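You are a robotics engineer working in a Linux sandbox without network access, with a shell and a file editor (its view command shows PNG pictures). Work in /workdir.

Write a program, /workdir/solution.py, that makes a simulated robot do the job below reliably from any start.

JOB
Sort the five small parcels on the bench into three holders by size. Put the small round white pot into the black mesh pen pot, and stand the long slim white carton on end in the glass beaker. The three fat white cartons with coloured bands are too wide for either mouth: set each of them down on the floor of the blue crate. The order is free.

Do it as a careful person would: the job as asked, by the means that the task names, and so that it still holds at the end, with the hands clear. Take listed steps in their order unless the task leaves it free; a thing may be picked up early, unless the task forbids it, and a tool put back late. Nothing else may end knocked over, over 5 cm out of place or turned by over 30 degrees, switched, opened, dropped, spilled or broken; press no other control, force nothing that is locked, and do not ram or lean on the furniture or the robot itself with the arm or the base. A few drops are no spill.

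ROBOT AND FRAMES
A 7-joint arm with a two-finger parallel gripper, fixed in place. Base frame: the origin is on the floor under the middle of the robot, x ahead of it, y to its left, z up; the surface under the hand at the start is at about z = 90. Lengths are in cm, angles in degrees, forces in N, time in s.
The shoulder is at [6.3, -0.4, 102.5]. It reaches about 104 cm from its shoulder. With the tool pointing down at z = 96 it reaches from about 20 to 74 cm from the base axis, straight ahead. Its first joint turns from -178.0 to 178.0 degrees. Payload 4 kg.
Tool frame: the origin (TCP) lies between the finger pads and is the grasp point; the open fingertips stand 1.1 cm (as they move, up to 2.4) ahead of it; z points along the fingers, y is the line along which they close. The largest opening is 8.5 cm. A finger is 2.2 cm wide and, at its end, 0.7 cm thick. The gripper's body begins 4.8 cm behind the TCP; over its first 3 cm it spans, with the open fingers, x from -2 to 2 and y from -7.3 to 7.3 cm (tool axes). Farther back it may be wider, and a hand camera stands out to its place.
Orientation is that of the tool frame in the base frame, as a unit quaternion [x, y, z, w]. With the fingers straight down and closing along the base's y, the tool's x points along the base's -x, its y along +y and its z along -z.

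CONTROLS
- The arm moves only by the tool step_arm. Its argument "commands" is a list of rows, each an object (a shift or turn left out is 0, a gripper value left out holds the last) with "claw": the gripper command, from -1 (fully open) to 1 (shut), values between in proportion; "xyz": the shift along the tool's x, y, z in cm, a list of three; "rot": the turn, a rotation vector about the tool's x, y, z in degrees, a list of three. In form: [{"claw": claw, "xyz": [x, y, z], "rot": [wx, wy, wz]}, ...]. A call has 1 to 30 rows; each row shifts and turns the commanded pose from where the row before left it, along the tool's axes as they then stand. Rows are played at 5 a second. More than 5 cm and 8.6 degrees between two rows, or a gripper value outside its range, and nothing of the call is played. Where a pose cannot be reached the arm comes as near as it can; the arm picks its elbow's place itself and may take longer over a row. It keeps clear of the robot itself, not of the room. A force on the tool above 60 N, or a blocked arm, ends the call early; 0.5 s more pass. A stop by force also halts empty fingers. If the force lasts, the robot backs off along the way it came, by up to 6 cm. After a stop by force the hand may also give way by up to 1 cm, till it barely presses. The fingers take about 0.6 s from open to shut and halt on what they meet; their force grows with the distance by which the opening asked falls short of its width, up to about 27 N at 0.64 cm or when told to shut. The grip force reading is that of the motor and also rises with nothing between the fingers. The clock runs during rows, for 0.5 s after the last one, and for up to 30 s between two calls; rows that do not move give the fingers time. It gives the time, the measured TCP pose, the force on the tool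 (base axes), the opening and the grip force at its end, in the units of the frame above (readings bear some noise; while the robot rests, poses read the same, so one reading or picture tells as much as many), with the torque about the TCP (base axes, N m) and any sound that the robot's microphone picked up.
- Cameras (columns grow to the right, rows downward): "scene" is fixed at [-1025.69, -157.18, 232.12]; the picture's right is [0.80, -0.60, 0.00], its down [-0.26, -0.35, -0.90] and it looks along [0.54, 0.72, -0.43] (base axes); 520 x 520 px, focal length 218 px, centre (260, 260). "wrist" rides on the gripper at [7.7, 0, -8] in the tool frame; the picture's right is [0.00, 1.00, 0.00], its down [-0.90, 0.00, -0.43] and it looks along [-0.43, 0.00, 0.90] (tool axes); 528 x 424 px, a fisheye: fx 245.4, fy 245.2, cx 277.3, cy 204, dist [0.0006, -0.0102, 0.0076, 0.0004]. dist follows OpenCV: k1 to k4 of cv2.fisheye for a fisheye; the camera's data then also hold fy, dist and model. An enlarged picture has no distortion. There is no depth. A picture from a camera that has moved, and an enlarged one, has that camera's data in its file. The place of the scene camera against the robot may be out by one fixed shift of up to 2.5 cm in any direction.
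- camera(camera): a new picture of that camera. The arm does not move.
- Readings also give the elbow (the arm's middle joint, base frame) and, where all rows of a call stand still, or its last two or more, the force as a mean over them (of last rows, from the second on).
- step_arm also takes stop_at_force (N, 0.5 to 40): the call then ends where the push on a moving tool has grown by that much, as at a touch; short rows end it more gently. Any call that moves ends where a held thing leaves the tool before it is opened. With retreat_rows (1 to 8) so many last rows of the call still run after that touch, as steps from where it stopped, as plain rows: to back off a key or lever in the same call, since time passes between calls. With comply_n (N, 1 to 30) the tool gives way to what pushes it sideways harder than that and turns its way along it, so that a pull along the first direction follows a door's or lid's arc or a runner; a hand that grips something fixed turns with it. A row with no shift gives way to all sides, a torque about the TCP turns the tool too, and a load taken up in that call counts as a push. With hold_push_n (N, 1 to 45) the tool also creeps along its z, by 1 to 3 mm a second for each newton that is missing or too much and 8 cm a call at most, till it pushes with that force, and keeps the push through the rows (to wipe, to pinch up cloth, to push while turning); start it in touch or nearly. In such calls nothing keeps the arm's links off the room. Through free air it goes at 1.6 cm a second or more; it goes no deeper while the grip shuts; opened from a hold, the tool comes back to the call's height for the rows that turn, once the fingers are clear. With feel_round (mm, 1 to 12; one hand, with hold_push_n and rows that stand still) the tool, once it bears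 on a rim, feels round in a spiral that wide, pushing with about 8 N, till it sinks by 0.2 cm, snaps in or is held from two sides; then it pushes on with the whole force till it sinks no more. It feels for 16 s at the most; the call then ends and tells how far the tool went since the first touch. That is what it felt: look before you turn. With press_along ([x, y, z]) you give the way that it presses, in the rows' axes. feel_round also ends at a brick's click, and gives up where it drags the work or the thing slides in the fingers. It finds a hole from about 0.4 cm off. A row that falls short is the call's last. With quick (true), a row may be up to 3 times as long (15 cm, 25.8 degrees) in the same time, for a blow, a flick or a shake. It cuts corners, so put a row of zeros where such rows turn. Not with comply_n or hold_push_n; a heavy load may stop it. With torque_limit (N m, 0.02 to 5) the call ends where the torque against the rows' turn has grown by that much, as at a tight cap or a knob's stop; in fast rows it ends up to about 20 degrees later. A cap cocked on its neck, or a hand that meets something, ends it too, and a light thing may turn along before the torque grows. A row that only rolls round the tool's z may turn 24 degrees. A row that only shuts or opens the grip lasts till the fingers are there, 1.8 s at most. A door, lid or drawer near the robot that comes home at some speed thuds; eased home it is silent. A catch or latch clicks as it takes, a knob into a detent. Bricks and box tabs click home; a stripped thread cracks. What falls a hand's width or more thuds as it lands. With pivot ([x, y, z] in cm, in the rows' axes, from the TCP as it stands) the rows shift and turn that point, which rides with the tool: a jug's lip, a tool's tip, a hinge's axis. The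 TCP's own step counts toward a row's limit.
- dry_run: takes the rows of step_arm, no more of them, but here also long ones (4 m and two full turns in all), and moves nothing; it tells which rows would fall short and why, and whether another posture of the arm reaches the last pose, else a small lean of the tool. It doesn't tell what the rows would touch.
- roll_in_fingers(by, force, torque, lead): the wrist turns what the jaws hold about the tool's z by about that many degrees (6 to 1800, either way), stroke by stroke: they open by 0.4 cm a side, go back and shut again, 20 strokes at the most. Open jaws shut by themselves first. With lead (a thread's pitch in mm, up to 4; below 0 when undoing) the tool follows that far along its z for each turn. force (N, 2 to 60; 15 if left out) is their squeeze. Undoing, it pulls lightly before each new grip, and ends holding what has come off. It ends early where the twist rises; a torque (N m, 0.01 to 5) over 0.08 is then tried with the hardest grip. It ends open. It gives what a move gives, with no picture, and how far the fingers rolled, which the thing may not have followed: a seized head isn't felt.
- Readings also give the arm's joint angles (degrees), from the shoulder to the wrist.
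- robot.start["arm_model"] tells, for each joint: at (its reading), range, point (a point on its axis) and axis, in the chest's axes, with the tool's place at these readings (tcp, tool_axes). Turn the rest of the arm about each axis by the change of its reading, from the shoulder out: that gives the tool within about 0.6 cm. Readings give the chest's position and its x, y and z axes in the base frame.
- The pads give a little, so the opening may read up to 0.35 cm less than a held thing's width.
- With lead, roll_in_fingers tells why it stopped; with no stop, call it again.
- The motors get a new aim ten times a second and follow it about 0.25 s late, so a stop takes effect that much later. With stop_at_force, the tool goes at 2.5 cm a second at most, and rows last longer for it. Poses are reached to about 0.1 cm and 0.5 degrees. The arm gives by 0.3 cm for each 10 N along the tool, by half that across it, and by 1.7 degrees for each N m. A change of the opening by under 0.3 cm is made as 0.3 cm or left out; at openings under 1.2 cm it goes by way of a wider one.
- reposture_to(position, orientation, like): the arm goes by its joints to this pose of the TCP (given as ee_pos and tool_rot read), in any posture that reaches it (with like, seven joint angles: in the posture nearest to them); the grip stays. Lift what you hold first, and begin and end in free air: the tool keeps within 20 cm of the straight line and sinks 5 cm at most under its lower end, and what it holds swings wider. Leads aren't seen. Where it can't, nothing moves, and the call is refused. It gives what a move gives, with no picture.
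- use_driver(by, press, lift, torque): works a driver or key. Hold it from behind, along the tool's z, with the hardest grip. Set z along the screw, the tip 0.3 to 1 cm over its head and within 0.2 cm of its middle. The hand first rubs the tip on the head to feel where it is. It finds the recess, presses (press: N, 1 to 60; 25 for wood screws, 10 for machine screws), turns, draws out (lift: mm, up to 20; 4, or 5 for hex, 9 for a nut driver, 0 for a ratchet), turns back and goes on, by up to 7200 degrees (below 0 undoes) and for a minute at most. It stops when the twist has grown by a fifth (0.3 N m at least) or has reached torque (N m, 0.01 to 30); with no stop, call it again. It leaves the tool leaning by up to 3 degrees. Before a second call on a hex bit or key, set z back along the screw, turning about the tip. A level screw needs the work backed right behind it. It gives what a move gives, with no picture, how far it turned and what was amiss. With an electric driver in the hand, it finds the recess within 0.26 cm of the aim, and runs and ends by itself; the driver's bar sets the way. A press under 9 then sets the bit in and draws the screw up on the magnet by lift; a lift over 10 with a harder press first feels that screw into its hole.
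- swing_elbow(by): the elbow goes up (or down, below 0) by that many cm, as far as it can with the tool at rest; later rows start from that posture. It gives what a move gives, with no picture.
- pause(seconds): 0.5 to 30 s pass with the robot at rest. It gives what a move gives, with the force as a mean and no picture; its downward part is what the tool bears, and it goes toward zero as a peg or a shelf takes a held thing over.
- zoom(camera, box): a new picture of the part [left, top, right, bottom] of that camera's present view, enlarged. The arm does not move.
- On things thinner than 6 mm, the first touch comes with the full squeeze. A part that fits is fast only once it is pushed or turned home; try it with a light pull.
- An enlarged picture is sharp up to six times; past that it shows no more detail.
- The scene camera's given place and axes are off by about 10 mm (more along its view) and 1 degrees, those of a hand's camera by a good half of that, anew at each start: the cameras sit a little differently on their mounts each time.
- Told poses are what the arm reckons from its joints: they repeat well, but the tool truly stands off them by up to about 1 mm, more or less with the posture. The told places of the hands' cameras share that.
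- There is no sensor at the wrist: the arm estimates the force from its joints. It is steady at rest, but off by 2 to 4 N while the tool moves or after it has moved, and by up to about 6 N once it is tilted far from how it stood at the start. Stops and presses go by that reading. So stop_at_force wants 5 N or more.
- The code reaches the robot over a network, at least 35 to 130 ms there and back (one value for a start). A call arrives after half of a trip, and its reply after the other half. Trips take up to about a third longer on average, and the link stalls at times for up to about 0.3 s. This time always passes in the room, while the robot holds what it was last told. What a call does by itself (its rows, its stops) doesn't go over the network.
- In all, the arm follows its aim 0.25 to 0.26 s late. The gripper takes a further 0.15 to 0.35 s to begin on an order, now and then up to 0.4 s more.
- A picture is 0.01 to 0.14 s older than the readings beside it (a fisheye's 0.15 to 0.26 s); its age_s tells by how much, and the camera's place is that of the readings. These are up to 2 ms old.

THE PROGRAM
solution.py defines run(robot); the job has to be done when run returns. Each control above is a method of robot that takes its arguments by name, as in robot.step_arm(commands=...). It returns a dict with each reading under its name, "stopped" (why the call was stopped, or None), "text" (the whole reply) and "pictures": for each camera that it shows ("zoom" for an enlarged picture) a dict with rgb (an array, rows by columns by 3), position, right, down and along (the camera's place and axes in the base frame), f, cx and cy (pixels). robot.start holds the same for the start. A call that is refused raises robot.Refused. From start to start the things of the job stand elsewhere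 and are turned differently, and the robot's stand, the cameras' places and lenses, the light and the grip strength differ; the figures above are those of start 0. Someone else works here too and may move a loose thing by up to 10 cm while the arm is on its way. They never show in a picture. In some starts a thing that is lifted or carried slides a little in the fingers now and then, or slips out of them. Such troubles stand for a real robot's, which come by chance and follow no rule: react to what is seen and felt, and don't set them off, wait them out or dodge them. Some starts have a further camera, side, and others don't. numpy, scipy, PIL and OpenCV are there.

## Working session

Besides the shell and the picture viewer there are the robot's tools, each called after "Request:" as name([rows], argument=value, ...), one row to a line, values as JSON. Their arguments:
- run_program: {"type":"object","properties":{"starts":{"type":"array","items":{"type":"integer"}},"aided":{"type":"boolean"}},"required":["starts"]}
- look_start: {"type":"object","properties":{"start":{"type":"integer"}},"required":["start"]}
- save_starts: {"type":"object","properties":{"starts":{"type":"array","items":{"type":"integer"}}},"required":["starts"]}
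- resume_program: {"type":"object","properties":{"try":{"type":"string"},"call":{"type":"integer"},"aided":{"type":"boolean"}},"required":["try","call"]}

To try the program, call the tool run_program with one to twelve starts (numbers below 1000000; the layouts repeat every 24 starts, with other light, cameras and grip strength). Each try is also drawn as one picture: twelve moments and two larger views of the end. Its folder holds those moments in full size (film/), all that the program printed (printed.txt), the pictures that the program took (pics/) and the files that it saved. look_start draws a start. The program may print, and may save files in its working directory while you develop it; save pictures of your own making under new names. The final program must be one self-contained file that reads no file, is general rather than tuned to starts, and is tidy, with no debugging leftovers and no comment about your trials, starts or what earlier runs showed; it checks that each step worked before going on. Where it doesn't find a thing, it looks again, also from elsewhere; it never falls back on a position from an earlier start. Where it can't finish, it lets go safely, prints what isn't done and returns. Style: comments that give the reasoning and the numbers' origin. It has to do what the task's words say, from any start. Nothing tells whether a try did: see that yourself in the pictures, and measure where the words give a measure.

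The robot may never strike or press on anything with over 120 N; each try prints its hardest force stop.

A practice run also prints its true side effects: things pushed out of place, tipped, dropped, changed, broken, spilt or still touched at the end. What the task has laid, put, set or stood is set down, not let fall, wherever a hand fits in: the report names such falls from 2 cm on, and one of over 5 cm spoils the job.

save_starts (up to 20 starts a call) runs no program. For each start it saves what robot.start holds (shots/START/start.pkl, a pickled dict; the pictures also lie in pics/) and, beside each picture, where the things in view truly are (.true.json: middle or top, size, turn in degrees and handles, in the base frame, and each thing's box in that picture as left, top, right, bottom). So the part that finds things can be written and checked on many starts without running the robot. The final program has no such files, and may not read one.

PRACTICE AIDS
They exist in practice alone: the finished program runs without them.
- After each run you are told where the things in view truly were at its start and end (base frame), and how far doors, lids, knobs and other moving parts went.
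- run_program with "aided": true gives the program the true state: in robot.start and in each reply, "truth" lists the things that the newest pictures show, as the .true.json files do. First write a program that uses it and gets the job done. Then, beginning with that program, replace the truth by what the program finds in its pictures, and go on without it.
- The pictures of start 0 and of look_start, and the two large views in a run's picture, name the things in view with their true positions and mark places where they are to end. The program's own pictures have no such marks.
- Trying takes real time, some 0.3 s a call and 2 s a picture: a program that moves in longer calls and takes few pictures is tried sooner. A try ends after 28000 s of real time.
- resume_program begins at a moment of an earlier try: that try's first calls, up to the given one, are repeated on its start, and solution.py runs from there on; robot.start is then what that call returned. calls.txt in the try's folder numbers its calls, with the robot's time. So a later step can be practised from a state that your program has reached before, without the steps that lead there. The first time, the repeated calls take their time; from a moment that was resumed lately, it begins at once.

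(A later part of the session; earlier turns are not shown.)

```bash
cd /workdir && cat dev/c_shapes.py; sed -n 1,250p dev/d_see.py
```

```text
# ---------------------------------------------------------------- shapes

def strip(a, b, step):
    """Points spread along a line, short of its ends, and the line's direction at each."""
    a, b = np.array(a, float), np.array(b, float)
    count = int(np.clip(np.linalg.norm(b - a) / step, 2, 24))
    share = (np.arange(count) + 0.5) / count
    return a + share[:, None] * (b - a), np.tile(unit(b - a), (count, 1))


def joined(parts):
    return [np.concatenate(column) for column in zip(*parts)]


def block_distance(excess):
    """Signed distance from a block, given how far a point lies beyond each pair of faces."""
    return np.linalg.norm(np.maximum(excess, 0), axis=-1) + np.minimum(excess.max(-1), 0)


class Box:
    """A box round its middle, with a printed band along its top's +y edge or a hollow inside."""
    is_round = False
    see_through = False

    def __init__(self, size, band=0.0, wall=0.0):
        self.half, self.band, self.wall = np.array(size) / 2, band, wall
        x, y, z = self.half
        lines = [((-x, y - band, z), (x, y - band, z))] if band else []
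        for a, b in itertools.product((-1, 1), repeat=2):
            lines += [((-x, a * y, b * z), (x, a * y, b * z)), ((a * x, -y, b * z), (a * x, y, b * z)),
                      ((a * x, b * y, -z), (a * x, b * y, z))]
        for a in (-1, 1) if wall else ():
            lines += [((wall - x, a * (y - wall), z), (x - wall, a * (y - wall), z)),
                      ((a * (x - wall), wall - y, z), (a * (x - wall), y - wall, z))]
        self.lines = joined(strip(a, b, 0.5) for a, b in lines)

    def edges(self, eye):
        return self.lines

    def extent(self, R):
        """Half the size along the axes of a frame into which R turns it."""
        return np.abs(R) @ self.half

    def distance(self, points):
        excess = np.abs(points) - self.half
        distance = block_distance(excess)
        if self.wall:
            hollow = excess + self.wall
            hollow[..., 2] = HOLDER_FLOOR - self.half[2] - points[..., 2]
            distance = np.maximum(distance, -block_distance(hollow))
        return distance


class Round:
    """Cylinders (radius, height) stacked along z, round their middle; with a bore, a cup."""
    is_round = True
    band = 0.0

    def __init__(self, steps, bore=0.0):
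        radii, heights = np.array(steps).T
        self.half = np.array([radii.max(), radii.max(), heights.sum() / 2])
        levels = np.cumsum([0, *heights]) - self.half[2]
        self.steps = list(zip(radii, levels, levels[1:]))
        self.bore, self.see_through = bore, bore > 0
        ring = np.array([heading(a) for a in range(0, 360, 10)])
        self.rings = [(r * ring + z * UP, np.cross(UP, ring)) for r, *ends in self.steps for z in ends]

    def edges(self, eye):
        """The rings, and the lines along which the walls turn away from the eye."""
        walls = []
        for r, low, high in self.steps:
            if np.hypot(eye[0], eye[1]) > 1.5 * r:
                spread = np.degrees(np.arccos(r / np.hypot(eye[0], eye[1])))
                feet = [r * heading(bearing(eye) + side * spread) for side in (-1, 1)]
                walls += [strip(foot + low * UP, foot + high * UP, 0.5) for foot in feet]
        return joined(self.rings + walls)

    def extent(self, R):
        return np.hypot(R[:, 0], R[:, 1]) * self.half[0] + np.abs(R[:, 2]) * self.half[2]

    def distance(self, points):
        radius, z = np.hypot(points[..., 0], points[..., 1]), points[..., 2]
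        distance = np.min([block_distance(np.stack([radius - r, np.maximum(low - z, z - high)], -1))
                           for r, low, high in self.steps], axis=0)
        if self.bore:
            hollow = np.stack([radius - self.bore, HOLDER_FLOOR - self.half[2] - z], -1)
            distance = np.maximum(distance, -block_distance(hollow))
        return distance


# Sizes of the things, measured on calibrated close-ups.
HOLDER_FLOOR = 0.5      # the floors of the crate and the cups lie this far over the bench
CAP_HEIGHT = 1.65
FAT = Box((8.0, 6.0, 8.5), band=1.0)
SLIM = Box((4.0, 10.0, 4.0), band=1.7)
POT = Round([(2.38, 3.6), (1.75, CAP_HEIGHT)])
PEN_POT = Round([(4.0, 9.8)], bore=3.7)
BEAKER = Round([(4.02, 11.0)], bore=3.75)
CRATE = Box((25.9, 35.9, 6.9), wall=0.7)
INSTRUMENT = Box((35.8, 39.8, 28.6))    # the tall dark instrument behind the crate ...
INSTRUMENT_FEET = 1.2                   # ... and its feet


@functools.lru_cache(maxsize=None)
def skin_of(shape):
    """Points along all edges of a shape."""
    eyes = [100 * heading(a) for a in (0, 45, 90, 135)]
    return np.unique(np.concatenate([shape.edges(eye)[0] for eye in eyes]), axis=0)


class Thing:
    """A shape at a pose. fit and seen tell how well the pictures bore it out (see refine)."""

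    def __init__(self, name, shape, pose, fit=0.0, seen=0.0):
        self.name, self.shape, self.pose, self.fit, self.seen = name, shape, pose, fit, seen
        self.place = pose[1]

    def at(self, pose):
        return Thing(self.name, self.shape, pose, self.fit, self.seen)

    def distance(self, points):
        return self.shape.distance((points - self.place) @ self.pose[0])

    def skin(self):
        return carry(self.pose, skin_of(self.shape))

    @property
    def upright(self):
        return self.pose[0][2, 2] > 0.9

    @property
    def askew(self):
        """Whether it leans on something or lies on it."""
        return np.abs(self.pose[0][2]).max() < 0.99 or self.bottom > BENCH + HOLDER_FLOOR + 1

    @property
    def stance(self):
        """The way of resting flat, as a turn of its own axes, that is nearest to its present one."""
        tilts = (0, 0, 0), (180, 0, 0), (90, 0, 0), (-90, 0, 0), (0, 90, 0), (0, -90, 0)
        return max(map(turn, tilts), key=lambda R: R[2] @ self.pose[0][2])

    @property
    def top(self):
        return self.skin[:, 2].max()

    @property
    def bottom(self):
        return self.skin[:, 2].min()


def fingertip(width):
    """How far the fingertips stand ahead of the TCP: they swing on 5.75 cm links, 1.1 cm when open."""
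    return np.sqrt(5.75 ** 2 - (width / 2 - 0.57) ** 2) - 3.3


@functools.lru_cache(maxsize=None)
def hand_balls(width):
    """The hand and wrist as balls (centres in the tool frame, radii), measured on side views."""
    y, tip = width / 2, fingertip(width)
    knuckle, pin = (y + 2.55, tip - 5.1), (y + 0.75, tip - 4.45)
    crank = 6.2 - 0.01 * (8.5 - width) ** 2, -8.7 + 0.27 * (8.5 - width)
    bars = [((0, 0, -14.5), (0, 0, -29), 4.0), ((0, 0, -31), (0, 0, -31), 6.0),     # wrist
            ((0, -2.2, -8.7), (0, 2.2, -8.7), 2.4), ((0, 0, -12), (0, 0, -12), 4.0),  # palm
            ((8.1, 0, -9), (8.1, 0, -9), 2.2), ((4, 0, -11), (7, 0, -9.7), 1.2),     # camera, bracket
            ((6, -3, -15.5), (6, 3, -15.5), 2.3), ((-3.8, 0, -10.8), (-3.8, 0, -12.4), 2.2)]  # other fittings
    for s in (-1, 1):
        bars += [((1.2 * s, -1.6, -6), (1.2 * s, 1.6, -6), 0.9)]                                            # palm's face
        bars += [((x, s * (y + 0.35), tip - 0.3), (x, s * (y + 0.35), tip - 3.5), 0.36) for x in (-0.8, 0, 0.8)]
        for x in (-1, 1):
            bars += [((0.45 * x, s * (y + 1.1), tip - 0.9), (0.45 * x, s * (y + 1.1), tip - 3.9), 0.35),    # rib
                     ((0.3 * x, s * (y + 1.4), tip - 4.3), (0.3 * x, s * (y + 2.3), tip - 4.8), 0.5),       # its foot
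                     ((0.9 * x, s * knuckle[0], knuckle[1]), (0.9 * x, s * crank[0], crank[1]), 0.65),      # outer link
                     ((0.9 * x, s * pin[0], pin[1]), (1.4 * x, s * 1.3, -7.75), 0.65)]                      # inner link
    centres = [np.linspace(a, b, int(np.linalg.norm(np.subtract(a, b)) / r * 1.2) + 2) for a, b, r in bars]
    return np.concatenate(centres), np.repeat([bar[2] for bar in bars], [len(c) for c in centres])


# ---------------------------------------------------------------- pictures

def sample(image, uv):
    """Bilinear lookup at pixel places of any array shape; zero outside the image."""
    flat = uv.reshape(-1, 2).astype(np.float32)
    rows = np.resize(flat, (len(flat) // 1000 + 1, 1000, 2))     # remap takes no very long sides
    values = cv2.remap(image, rows, None, cv2.INTER_LINEAR).reshape(-1, *image.shape[2:])
    return values[:len(flat)].reshape(uv.shape[:-1] + image.shape[2:])


def edge_field(rgb, valid):
    """Edge strength and direction as (cos 2a, sin 2a) of the normal, whatever the contrast.

    White lies on white here, so faint edges must count as much as strong ones: the gradient is
    scaled by its own neighbourhood, down to the picture's grain. Soft shadows are filtered out.
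    """
    r, g, b = cv2.split(np.log(rgb.astype(np.float32) + 8))
    xx = xy = yy = 0
    for channel in ((r + g + b) / 3, r - g, (r + g) / 2 - b):
        gy, gx = np.gradient(cv2.GaussianBlur(channel, (0, 0), 0.8) - cv2.GaussianBlur(channel, (0, 0), 3))
        xx, xy, yy = xx + gx * gx, xy + gx * gy, yy + gy * gy
    power = xx + yy
    scale = 0.6 * power + 0.4 * cv2.GaussianBlur(power, (0, 0), 2) + 3 * np.median(power[valid]) + 1e-6
    return np.dstack([xx - yy, 2 * xy]) * (valid / scale)[..., None].astype(np.float32)


def told_lens(picture, tool):
    """The wrist camera's pose in the tool frame, as the robot tells it."""
    axes = np.column_stack([picture["right"], picture["down"], picture["along"]])
    return compose(inverse(tool), (Rotation.from_matrix(axes).as_matrix(), np.array(picture["position"])))


class View:
    """A wrist picture, the camera's pose, and the part that the hand and its load leave free.

    The camera's pose is reckoned from the tool's, so that sight and hand share every error of the arm.
    """

    def __init__(self, picture, tool, width, lens, load=None):
        self.rgb, self.tool = picture["rgb"], tool
        self.focus = np.array([picture["f"], picture["fy"]])
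        self.centre = np.array([picture["cx"], picture["cy"]]) - 0.5    # pixel centres are whole numbers here
        self.dist = np.append(1, picture["dist"])
        self.width, self.load = width, load
        self.remount(lens)

    def remount(self, lens):
        self.R, self.eye = compose(self.tool, lens)

    def imagined_at(self, tool):
        """This view as if the hand stood elsewhere, to tell what it would show from there."""
        view = copy.copy(self)
        view.free = self.free
        view.R, view.eye = compose(compose(tool, inverse(self.tool)), (self.R, self.eye))
        return view

    def project(self, points):
        c = (points - self.eye) @ self.R
        radius = np.maximum(np.hypot(c[..., 0], c[..., 1]), 1e-9)
        angle = np.arctan2(radius, c[..., 2])
        stretch = np.polyval(self.dist[::-1], np.minimum(angle, 1.3) ** 2)
        return c[..., :2] * (angle * stretch / radius)[..., None] * self.focus + self.centre

    def rays(self, uv):
        m = (uv - self.centre) / self.focus
        angle = radius = np.maximum(np.hypot(*m.T), 1e-9)
        for _ in range(4):
            angle = radius / np.polyval(self.dist[::-1], angle ** 2)
        return np.column_stack([m * (np.sin(angle) / radius)[:, None], np.cos(angle)]) @ self.R.T

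    def free(self):
        mask = np.zeros(self.rgb.shape[:2], np.uint8)
        # The fisheye's image circle ends about 63 degrees off its axis.
        cv2.circle(mask, self.centre.astype(int).tolist(), int(1.05 * self.focus[0]), 1, -1)
        mask[:3] = mask[-3:] = mask[:, :3] = mask[:, -3:] = 0
        centres, radii = hand_balls(round(self.width, 1))
        ahead = (centres[:, 2] > -9) & (centres[:, 0] < 3)
        centres, radii = carry(self.tool, centres[ahead]), radii[ahead]
        sizes = self.focus[0] * radii / np.linalg.norm(centres - self.eye, axis=1)
        for uv, size in zip(self.project(centres), sizes):
            cv2.circle(mask, uv.round().astype(int).tolist(), int(size + 6), 0, -1)
        if self.load:
            hull = cv2.convexHull(self.project(self.load.skin).astype(np.int32))
            cv2.fillPoly(mask, [hull], 0)
            cv2.polylines(mask, [hull], True, 0, 14)
        return mask.astype(np.float32)

    def edges(self):
        return edge_field(self.rgb, self.free > 0)

    def relief(self):
        """The picture's fine pattern, free of its lighting: sharp, and blurred for a wide search."""
        grey = np.log(self.rgb.mean(2, dtype=np.float32) + 8)
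        return [cv2.GaussianBlur(grey, (0, 0), a) - cv2.GaussianBlur(grey, (0, 0), b) for a, b in ((0.8, 3), (2.2, 6))]

    def features(self):
        """Places and unit codes of the small SIFT features; large ones lie too loosely."""
        sift = cv2.SIFT_create(contrastThreshold=0.015, enable_precise_upscale=True)
        mask = cv2.erode(self.free.astype(np.uint8), np.ones((9, 9), np.uint8))
        points, codes = sift.detectAndCompute(cv2.cvtColor(self.rgb, cv2.COLOR_RGB2GRAY), mask)
        small = [i for i, point in enumerate(points) if point.size < 9]
        if not small:
            return np.zeros((0, 2)), np.zeros((0, 128))
        return np.array([points[i].pt for i in small]), np.sqrt(codes[small] / codes[small].sum(1, keepdims=True))

    def shows(self, points, others=()):
        """Which points lie in the free part of the picture and behind no other thing."""
        seen = sample(self.free, self.project(points)) > 0.9
        for other in others:
            if not other.shape.see_through:
                # The steps along the line of sight must not skip the crate's thin wall.
                steps = np.arange(1.0, 13, 0.6) if other.shape is CRATE else np.arange(1.0, 25, 1.5)
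                steps = np.minimum(steps[:, None], np.linalg.norm(self.eye - points, axis=1))
                seen &= other.distance(points + unit(self.eye - points) * steps[..., None]).min(0) > 0
        return seen

    def colours(self, points):
        return sample(self.rgb, self.project(points)).astype(float) + 1

    def white(self):
        """The bench's colour: the bench fills most of each view and is the brightest large thing in it."""
        pixels = self.rgb[self.free > 0][::7]
        order = np.argsort(pixels.sum(1))
        return pixels[order[int(0.7 * len(order)):int(0.9 * len(order))]].mean(0) + 1


def match(codes_a, codes_b, apart):
    """Index pairs of features that are clearly each other's best match, among those not marked apart."""
    if min(apart.shape) < 2:
        return np.zeros((2, 0), int)
    unlike = 2 - 2 * codes_a @ codes_b.T + apart
    best, ranked = unlike.argmin(1), np.sort(unlike, 1)
    sure = (ranked[:, 0] < np.minimum(0.6 * ranked[:, 1], 0.2)) & (unlike.argmin(0)[best] == np.arange(len(best)))
    return np.nonzero(sure)[0], best[sure]


def calibrate(views, told):
    """The camera's true pose in the tool frame, and how many matched features bear it out.

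    Each feature that two pictures share gives two rays, and these only meet if that pose is right.
    """
    def lens(error):
        return turn(error[:3]) @ told[0], told[1] + error[3:]

    def spots(view):
        rays = view.rays(view.features[0])
        return view.eye + rays * ((BENCH + 5 - view.eye[2]) / np.minimum(rays[:, 2], -0.1))[:, None]

    pairs = []
    for a, b in itertools.combinations(views, 2):
        if np.linalg.norm(a.eye - b.eye) > 5:
            # Only features whose rays come near each other at the parcels' height may match.
            i, j = match(a.features[1], b.features[1], np.linalg.norm(spots(a)[:, None] - spots(b), axis=2) > 10)
            pairs.append((a, b, a.features[0][i], b.features[0][j]))

    def misses(error):
        """By how many pixels the rays miss each other; the last six terms keep the error small."""
        for view in views:
            view.remount(lens(error))
        terms = []
        for a, b, uv_a, uv_b in pairs:
            base, ray_a, ray_b = unit(b.eye - a.eye), a.rays(uv_a), b.rays(uv_b)
            n_a, n_b = np.cross(base, ray_a), np.cross(base, ray_b)
            terms.append(a.focus[0] * (n_a * ray_b).sum(1) / np.sqrt((n_a ** 2 + n_b ** 2).sum(1)))
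        return np.concatenate(terms + [0.3 * error])

    error = np.zeros(6)
    for tolerance in (4, 1.5, 0.5):
        error = least_squares(misses, error, loss="cauchy", f_scale=tolerance).x
    return lens(error), int((np.abs(misses(error)[:-6]) < 1).sum())


# ---------------------------------------------------------------- finding things

# Halfway between the fit of a thing in its true place and that of chance edges.
LEAST_FIT = {FAT: 0.45, SLIM: 0.48, POT: 0.36, PEN_POT: 0.5, BEAKER: 0.36, CRATE: 0.4, INSTRUMENT: 0.4}


def visible_edges(thing, view, others=()):
    """Points on the thing's edges that a view shows, their directions, and the share of all that face it."""
    eye = carry(inverse(thing.pose), view.eye)
    points, along = thing.shape.edges(eye)
    if not thing.shape.see_through:
        sight = points + unit(eye - points) * np.array([0.4, 1, 2, 4])[:, None, None]
        facing = thing.shape.distance(sight).min(0) > -0.01
        points, along = points[facing], along[facing]
    points, along = carry(thing.pose, points), along @ thing.pose[0].T
    # An edge that runs toward the eye is short in the picture and counts for less.
    weights = np.linalg.norm(np.cross(along, unit(points - view.eye)), axis=1)
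    seen = view.shows(points, others)
    return points[seen], along[seen], weights[seen] / weights.sum()


def edge_support(view, points, along, weights, offsets):
    """For each offset of some edge points, how strongly the picture has edges there that run the same way."""
    if not len(points):
        return np.zeros(len(offsets))
    d = unit(view.project(points + 0.1 * along) - view.project(points))
    normal = np.column_stack([d[:, 1] ** 2 - d[:, 0] ** 2, -2 * d[:, 0] * d[:, 1]])
    return np.einsum("opc,pc->o", sample(view.edges, view.project(points + offsets[:, None])), normal * weights[:, None])


def refine(thing, views, others=(), reach=0.6, swing=6.0, axis=UP):
    """Slide the thing across an axis, and turn it about it, till its edges lie on the pictures' edges.

    Returns the thing at the best pose within reach and swing. Its fit is the mean edge strength
    (near 1 on crisp edges, near 0 on none), and seen is how many whole views' worth showed it.
    """
    across = unit(np.cross(axis, np.eye(3)[np.argmin(np.abs(axis))]))
    plane = np.array([across, np.cross(axis, across)])
    if thing.shape.is_round and abs(thing.pose[0][:, 2] @ axis) > 0.99:
        swing = 0.0
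    shift_step, turn_step = max(0.15, reach / 20), min(2.0, 12 / thing.shape.half.max())
    shifts, turns = int(reach / shift_step), int(swing / turn_step)
    fit = seen = 0.0
    for _ in range(5):
        offsets = shift_step * np.array(list(itertools.product(range(-shifts, shifts + 1), repeat=2))) @ plane
        rotations = np.array([turn(axis * turn_step * k) for k in range(-turns, turns + 1)])
        scores, seen = np.zeros((len(rotations), len(offsets))), 0.0
        for view in views:
            points, along, weights = visible_edges(thing, view, others)
            if weights.sum() > 0.25:
                for k, R in enumerate(rotations):
                    turned = (points - thing.place) @ R.T + thing.place
                    scores[k] += edge_support(view, turned, along @ R.T, weights, offsets)
                seen += weights.sum()
        if not seen:
            break
        k, o = np.unravel_index(scores.argmax(), scores.shape)
        thing, fit = thing.at((rotations[k] @ thing.pose[0], thing.place + offsets[o])), scores[k, o] / seen
        shift_step, turn_step, shifts, turns = shift_step * 0.6, turn_step * 0.6, 1, min(turns, 1)
    return Thing(thing.name, thing.shape, thing.pose, fit if seen else 0.0, seen)


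class Plan:
    """A level grid over part of the bench, onto which pictures are laid at a chosen height."""

    def __init__(self, low, high, step):
        self.step = step
        x, y = np.meshgrid(np.arange(low[0], high[0], step), np.arange(low[1], high[1], step))
        self.points = np.dstack([x, y, 0 * x])

    def laid(self, views, height):
```

```bash
cd /workdir && sed -n 251,600p dev/d_see.py
```

```text
        """Each view's colours on the grid, and where it shows the grid steeply enough to trust."""
        points = self.points + height * UP
        for view in views:
            uv = view.project(points)
            valid = (sample(view.free, uv) > 0.9) & (unit(view.eye - points)[..., 2] > 0.55)
            if valid.sum() > 100:
                yield view, sample(view.rgb, uv), valid

    def peaks(self, scores, apart, count):
        """Grid indices of the highest scores that lie some way apart."""
        top = (scores == ndimage.maximum_filter(scores, int(apart / self.step) | 1)) & (scores > 0)
        return sorted(zip(*np.nonzero(top)), key=lambda index: -scores[index])[:count]


def candidates(thing, views, low, high, count):
    """Likely poses of a thing that rests as given, by its outline seen from above.

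    Laid on the level of that outline, all pictures show it at one place, while edges at
    other heights fall apart.
    """
    plan = Plan(low, high, 0.2)
    R, centre = thing.pose
    points, along = thing.shape.edges(R.T @ UP * 500)
    points, along = points @ R.T, along @ R.T
    rolls = thing.shape.is_round and abs(R[2, 2]) < 0.5
    if rolls:       # a lying pot has no level top: its flanks and the upper halves of its rings stand for one
        level, outline = 0.6, (points[:, 2] > -0.1) & (np.abs(along[:, 2]) < 0.9)
    else:
        level = points[:, 2].max()
        outline = (points[:, 2] > level - 0.8) & (np.abs(along[:, 2]) < 0.1)
    field, cover = np.zeros(plan.points.shape[:2] + (2,), np.float32), 0.0
    for _, rgb, valid in plan.laid(views, centre[2] + level):
        field += edge_field(rgb, valid)
        cover = cover + valid
    field /= np.float32(np.maximum(cover, 1) + 0.5)[..., None]
    size = int(np.abs(points).max() * 1.5 / plan.step) + 2

    def response(part, yaw):
        """For each place on the grid, how well a part of the outline lies on edges that run its way."""
        uv = (points[part] @ turn(yaw * UP).T)[:, :2] / plan.step + size
        angle = 2 * (np.arctan2(along[part, 1], along[part, 0]) + np.radians(yaw))
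        kernel = np.zeros((2 * size + 1, 2 * size + 1, 2), np.float32)
        np.add.at(kernel, tuple(uv.round().astype(int).T[::-1]), -np.column_stack([np.cos(angle), np.sin(angle)]))
        return sum(cv2.filter2D(field[..., c], -1, kernel[..., c], borderType=cv2.BORDER_CONSTANT) for c in (0, 1)).clip(0)

    # The edges along and across both have to be there, or any long, straight edge would score well.
    lengthwise = np.abs(along[:, 0]) > np.abs(along[:, 1])
    yaws = range(0, 360, 5) if rolls or not thing.shape.is_round else [0]
    scores = np.array([response(outline & lengthwise, yaw) * response(outline & ~lengthwise, yaw) for yaw in yaws])
    return [thing.at((turn(yaws[scores[(slice(None), *index)].argmax()] * UP) @ R, plan.points[index] + centre[2] * UP))
            for index in plan.peaks(scores.max(0), 2.0, count)]


def find_large(thing, views, level, matches, sides):
    """Place the crate or the instrument by its colour at a level, then by its edges.

    matches(colours) tells the thing's colour; sides are those on which bare surroundings can be seen.
    """
    plan = Plan((0, -20), (125, 95), 0.5)
    hits = cover = 0
    for view, rgb, valid in plan.laid(views, level):
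        hits, cover = hits + (matches(rgb / view.white) & valid), cover + valid
    vote = np.where(hits > 0.8 * cover, 1, np.where(cover > 0, -1, 0)).astype(np.float32)
    span = np.arange(-32, 32.1, plan.step)
    found = []
    for yaw in sorted(range(-21, 22, 7), key=abs):
        local = np.dstack(np.meshgrid(span, span)) @ turn(yaw * UP)[:2, :2]
        excess = np.abs(local) - thing.shape.half[:2]
        beyond = np.any([(local @ side > thing.shape.half[:2] @ np.abs(side)) for side in sides], axis=0)
        kernel = np.where(excess.max(2) < 0, 1.0, -1.0 * (beyond & (excess.max(2) < 4))).astype(np.float32)
        scores = cv2.filter2D(vote, -1, kernel, borderType=cv2.BORDER_CONSTANT)
        index = np.unravel_index(scores.argmax(), scores.shape)
        rough = thing.at((turn(yaw * UP), plan.points[index] + thing.place[2] * UP))
        found.append(refine(refine(rough, views, reach=5, swing=3.5), views, swing=1.5))
        if found[-1].fit > 0.6:       # no wrong pose fits this well
            break
    return max(found, key=lambda t: t.fit)


def resting(name, shape, tilt=(0, 0, 0), floor=BENCH):
    """A thing on a floor, tipped by a rotation vector, at no particular place."""
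    R = turn(tilt)
    return Thing(name, shape, (R, (floor + shape.extent(R)[2]) * UP))


def find_crate(views):
    def blue(c):
        return (c[..., 2] > 1.7 * c[..., 0]) & (c[..., 2] > 0.15)
    return find_large(resting("crate", CRATE), views, BENCH + 7, blue, [(1, 0), (-1, 0), (0, 1), (0, -1)])


def find_instrument(views):
    def dark(c):
        return (c[..., 2] < 0.6) & (c[..., 2] < 1.7 * c[..., 0])     # its yellow label too
    # Just over the crate's rim; the instrument hides the bench behind it and to its left.
    instrument = resting("instrument", INSTRUMENT, floor=BENCH + INSTRUMENT_FEET)
    return find_large(instrument, views, BENCH + 7.5, dark, [(-1, 0), (0, -1)])


def shade(thing, views):
    """How white the thing's middle is, as a share of the bench's brightness in its weakest colour."""
    spots = thing.place + np.array([r * heading(a) for r in (0.7, 1.4) for a in range(0, 360, 30)])
    spots[:, 2] = thing.bottom + HOLDER_FLOOR if thing.shape.see_through else thing.top
    shares = np.concatenate([(view.colours(spots) / view.white).min(1)[view.shows(spots)] for view in views])
    return np.percentile(shares, 75) if len(shares) else None


def believable(thing, views, others):
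    """Whether enough of its edges fit well enough, the place is free, and the shade is right."""
    if thing.fit < LEAST_FIT[thing.shape] or thing.seen < min(0.9, 0.4 * len(views)):
        return False
    if any(overlap(thing, other) for other in others):
        return False
    brightness = None if thing.askew else shade(thing, views)
    return brightness is None or (brightness < 0.45) == (thing.shape is PEN_POT)


def overlap(a, b, depth=0.6):
    """Whether two things claim the same room to some depth; a cup claims its inside too."""
    if (a.shape.see_through or b.shape.see_through) and np.linalg.norm((a.place - b.place)[:2]) < 5.5:
        return True
    return any(one.distance(two.skin if two.shape is CRATE else np.vstack([two.skin, two.place])).min() < -depth
               for one, two in ((a, b), (b, a)))


def inside(thing, holder):
    local = carry(inverse(holder.pose), thing.place)
    return bool((np.abs(local[:2]) < holder.shape.half[:2]).all())


def on_floor(thing, others):
    """The thing at the height of what it rests on: the bench, or a holder's floor."""
    held = any(inside(thing, other) for other in others if other.shape in (CRATE, PEN_POT, BEAKER))
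    return thing.at(lifted(thing.pose, BENCH + held * HOLDER_FLOOR - thing.bottom))


def search(kinds, views, others, low, high):
    """Believable poses between two corners, best first, for a thing that rests in one of some ways."""
    found = []
    for kind in kinds:
        # A rough pose may reach some way into a neighbour that the true one only touches.
        likely = (c for c in candidates(kind, views, low, high, 60) if not any(overlap(c, other, 1.3) for other in others))
        found += [refine(on_floor(c, others), views, others, reach=0.45, swing=4) for c in itertools.islice(likely, 8)]
    return sorted((c for c in found if believable(c, views, others)), key=lambda c: -c.fit)


def printed_points(views):
    """Places in the room of the features that two views share."""
    points = [np.zeros((0, 3))]
    for a, b in itertools.combinations(views, 2):
        base, rays_a, rays_b = b.eye - a.eye, a.rays(a.features[0]), b.rays(b.features[0])
        if np.linalg.norm(base) > 5:
            # Only features whose rays meet, to within two pixels, may match.
            i, j = match(a.features[1], b.features[1], a.focus[0] * np.abs(unit(np.cross(base, rays_a)) @ rays_b.T) > 2)
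            across = np.cross(rays_a[i], rays_b[j])
            depths = (np.cross(base, rays_b[j]) * across).sum(1) / np.maximum((across ** 2).sum(1), 1e-9)
            points.append(a.eye + rays_a[i] * depths[:, None])
    return np.concatenate(points)


def patches(points, count):
    """The planes (middle, upward normal) of some flat patches, each no larger than a carton's face."""
    random = np.random.default_rng(0)
    for _ in range(count):
        if len(points) < 6:
            return
        a, b, c = points[random.integers(len(points), size=(3, 3000))]
        normals, offsets = np.cross(b - a, c - a), points - (a + b + c)[:, None] / 3
        on = (np.abs(np.einsum("tpc,tc->tp", offsets, unit(normals))) < 0.15) & (np.linalg.norm(offsets, axis=2) < 5)
        on = on[np.argmax(on.sum(1) * (np.linalg.norm(normals, axis=1) > 1))]
        if on.sum() >= 5:
            normal = np.linalg.svd(points[on] - points[on].mean(0))[2][2]
            yield points[on].mean(0), normal
        points = points[~on]


def settle(thing, views, others):
    """Refine a pose in all six ways, by turns about each of the thing's axes."""
    for reach, swing in ((0.6, 8), (0.3, 4), (0.15, 2)):
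        for axis in (2, 1, 0):
            thing = refine(thing, views, others, reach, swing, thing.pose[0][:, axis])
    return thing


def search_askew(kinds, views, others, low, high):
    """As search, for a carton that leans on something or lies on it.

    Its print gives the plane of a face. With the whole scene turned till that plane is level,
    the carton can be sought by its outline as if it rested flat.
    """
    points = printed_points(views)
    points = points[(points[:, :2] > low[:2]).all(1) & (points[:, :2] < high[:2]).all(1) & (np.abs(points[:, 2] - BENCH - 11) < 10)]
    for other in others:
        points = points[other.distance(points) > (1.5 if other.shape is INSTRUMENT else 0.5)]
    found = []
    for middle, normal in patches(points, 3):
        normal = normal * np.sign(sum(unit(view.eye - middle) @ normal for view in views))
        R = Rotation.align_vectors(UP, normal)[0].as_matrix()
        for kind in kinds:
            level = R, kind.top * UP - R @ middle
            for c in candidates(kind, [view.imagined_at(compose(level, view.tool)) for view in views], (-12, -12), (12, 12), 3):
                if np.hypot(*c.place[:2]) < 5:
                    found.append(refine(c.at(compose(inverse(level), c.pose)), views, others, 0.45, 4, normal))
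    found = [settle(c, views, others) for c in sorted(found, key=lambda c: -c.fit)[:4]]
    return sorted((c for c in found if c.bottom > BENCH - 0.5 and believable(c, views, others)), key=lambda c: -c.fit)


def ink(pose, views, others):
    """How well a fat carton's bands lie on ink: about 0.2 for each view if they do, -0.12 on bare card.

    A band runs along one edge of the top, and along the upper edges of the two wide sides. It is
    compared with the card just beside it, since the sides grow much darker toward their foot.
    """
    x, y, z = np.eye(3)
    total = 0.0
    for view, (normal, edge) in itertools.product(views, ((z, y), (y, z), (-y, z))):
        rim = (normal + edge + np.outer(np.linspace(-0.8, 0.8, 9), x)) * FAT.half
        band, *beside = (carry(pose, rim - inset * edge) for inset in (0.7, 1.5, 1.9, 2.4))
        facing = unit(view.eye - band[4]) @ pose[0] @ normal
        if facing > 0.15 and (seen := view.shows(band, others)).sum() > 4:
            card = np.percentile(view.colours(np.vstack(beside)), 85, axis=0)
            # A band takes over half of the light in some colour, bare card none.
            total += 0.6 * facing * (np.mean(1 - (view.colours(band[seen]) / card).min(1).clip(0, 1)) - 0.25)
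    return total


def the_right_way_up(carton, views, others):
    """Of the eight poses in which a fat carton has much the same outline, the one that edges and bands favour."""
    quarter = carton.at((carton.pose[0] @ turn([0, 90, 0]), carton.place))
    quarter = settle(quarter, views, others) if carton.askew else refine(on_floor(quarter, others), views, others)
    flips = [turn(180 * axis) for axis in np.vstack([np.zeros(3), np.eye(3)])]
    options = [c.at((c.pose[0] @ flip, c.place)) for c in (carton, quarter) for flip in flips]
    return max(options, key=lambda c: c.fit + ink(c.pose, views, others))


# ---------------------------------------------------------------- watching the load

class Hold:
    """How a load sits in the fingers, between which it can slide (x, z) and swing (about y).

    The load is followed by its edges and by its print as it looked in an earlier view. Edges
    alone would not do, since the camera sees the slim carton end on.
    """

    def __init__(self, load, view, others):
        self.first = self.load = load
        self.pad = np.array([0, 0, fingertip(view.width) - 0.7])      # the middle of the pads' touch
        self.motion, self.known = np.zeros(3), True
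        self.memorise(view, others)

    def memorise(self, view, others):
        """Note the look of the print at some hundred inked points on the load."""
        load, self.shades = self.load, None
        if load.shape is POT:
            return
        face = np.zeros(view.free.shape, np.uint8)
        cv2.fillPoly(face, [cv2.convexHull(view.project(carry(view.tool, load.skin)).astype(np.int32))], 1)
        face = cv2.erode(face * (view.free > 0), np.ones((9, 9), np.uint8))
        uv = np.argwhere((face > 0) & (ndimage.maximum_filter(np.abs(view.relief[0]), 5) > 0.12))[:, ::-1]
        uv = uv[np.linspace(0, len(uv) - 1, min(len(uv), 800)).astype(int)].astype(float)
        # Each pixel's ray is walked until it meets the load.
        rays = view.rays(uv) @ view.tool[0]
        points = np.tile(carry(inverse(view.tool), view.eye), (len(uv), 1))
        for _ in range(30):
            points += rays * load.distance(points)[:, None].clip(0, 5)
        marks = carry(inverse(load.pose), points)
        # The faces across x are blank, and a neighbour may hide part of the others.
        on = (load.distance(points) < 0.02) & (np.abs(marks[:, 0]) < load.shape.half[0] - 0.2)
        sight = np.linspace(carry(view.tool, points), view.eye, 30)
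        for other in others:
            on &= other.distance(sight).min(0) > 0.4
        if on.sum() > 250:
            self.marks, self.shades = marks[on], [sample(relief, uv[on]) for relief in view.relief]

    def moved(self, motion):
        R = turn([0, motion[2], 0])
        return self.first.at(compose((R, self.pad - R @ self.pad + [motion[0], 0, motion[1]]), self.first.pose))

    def scores(self, view, motion, slides, blurred):
        """Edge fit and likeness of the print (each up to about 1) for slides from a motion."""
        held = self.moved(motion)
        held = held.at(compose(view.tool, held.pose))
        offsets = slides @ view.tool[0].T[[0, 2]]
        points, along, weights = visible_edges(held, view)
        fit = edge_support(view, points, along, weights, offsets) / max(weights.sum(), 0.6)
        if not self.shades:
            return fit, fit
        step = 3 if blurred else 1
        marks = carry(held.pose, self.marks[::step])
        uv = view.project(marks + offsets[:, None])
        shown = sample(view.free, uv) * (held.distance(marks + unit(view.eye - marks)) > 0.1)
        a, b = self.shades[blurred][::step] * shown, sample(view.relief[blurred], uv) * shown
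        return fit, (a * b).sum(1) / np.sqrt((a * a).sum(1) * (b * b).sum(1) + 1e-3) * np.minimum(1, 2 * shown.mean(1))

    def search(self, view, centre, counts, steps, edges, blurred=False):
        """For each swing on a grid round a motion, the best slide: (score, likeness, fit, motion), best first."""
        slides = steps[0] * np.array(list(itertools.product(range(-counts[0], counts[0] + 1), repeat=2)))
        found = []
        for swing in steps[1] * np.arange(-counts[1], counts[1] + 1):
            motions = centre + np.column_stack([slides, np.full(len(slides), swing)])
            fit, likeness = self.scores(view, centre + [0, 0, swing], slides, blurred)
            # Of motions that look alike, the one nearest to the last counts most; an outline tells less than print.
            doubt = np.abs(motions - self.motion) @ [0.025, 0.025, 0.001] * (1 if self.shades else 13)
            scores = likeness + edges * fit - np.minimum(doubt, 0.2)
            best = scores.argmax()
            found.append((scores[best], likeness[best], fit[best], motions[best]))
        return sorted(found, key=lambda entry: -entry[0])

    def settle(self, view, motion, edges):
        for steps in ((0.12, 3), (0.06, 1.5), (0.03, 0.75)):
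            best = self.search(view, motion, (2, 2), steps, edges)[0]
            motion = best[3]
        return best

    def update(self, view, others):
        """Bring the load's pose up to date; known tells whether the picture bore any pose out."""
        # While the print looks as it did, it is the finer gauge. After a wide swing the edges count as much.
        _, likeness, fit, motion = self.settle(view, self.motion, 0.1)
        if likeness < (0.75 if self.shades else 0.45):
            rough = self.search(view, np.array([0, 1.0, 0]), (14, 18), (0.2, 5), 1.0, blurred=True)
            starts = [self.motion] + [entry[3] for entry in rough if self.moved(entry[3]).distance(self.pad) < 0.8][:6]
            _, likeness, fit, motion = max((self.settle(view, start, 1.0) for start in starts), key=lambda entry: entry[0])
        self.known = bool(likeness + fit > 0.7 or likeness > 0.6)
        if self.known:
            self.motion, self.load = motion, self.moved(motion)
            if self.shades and likeness < 0.75:
                self.memorise(view, others)
```

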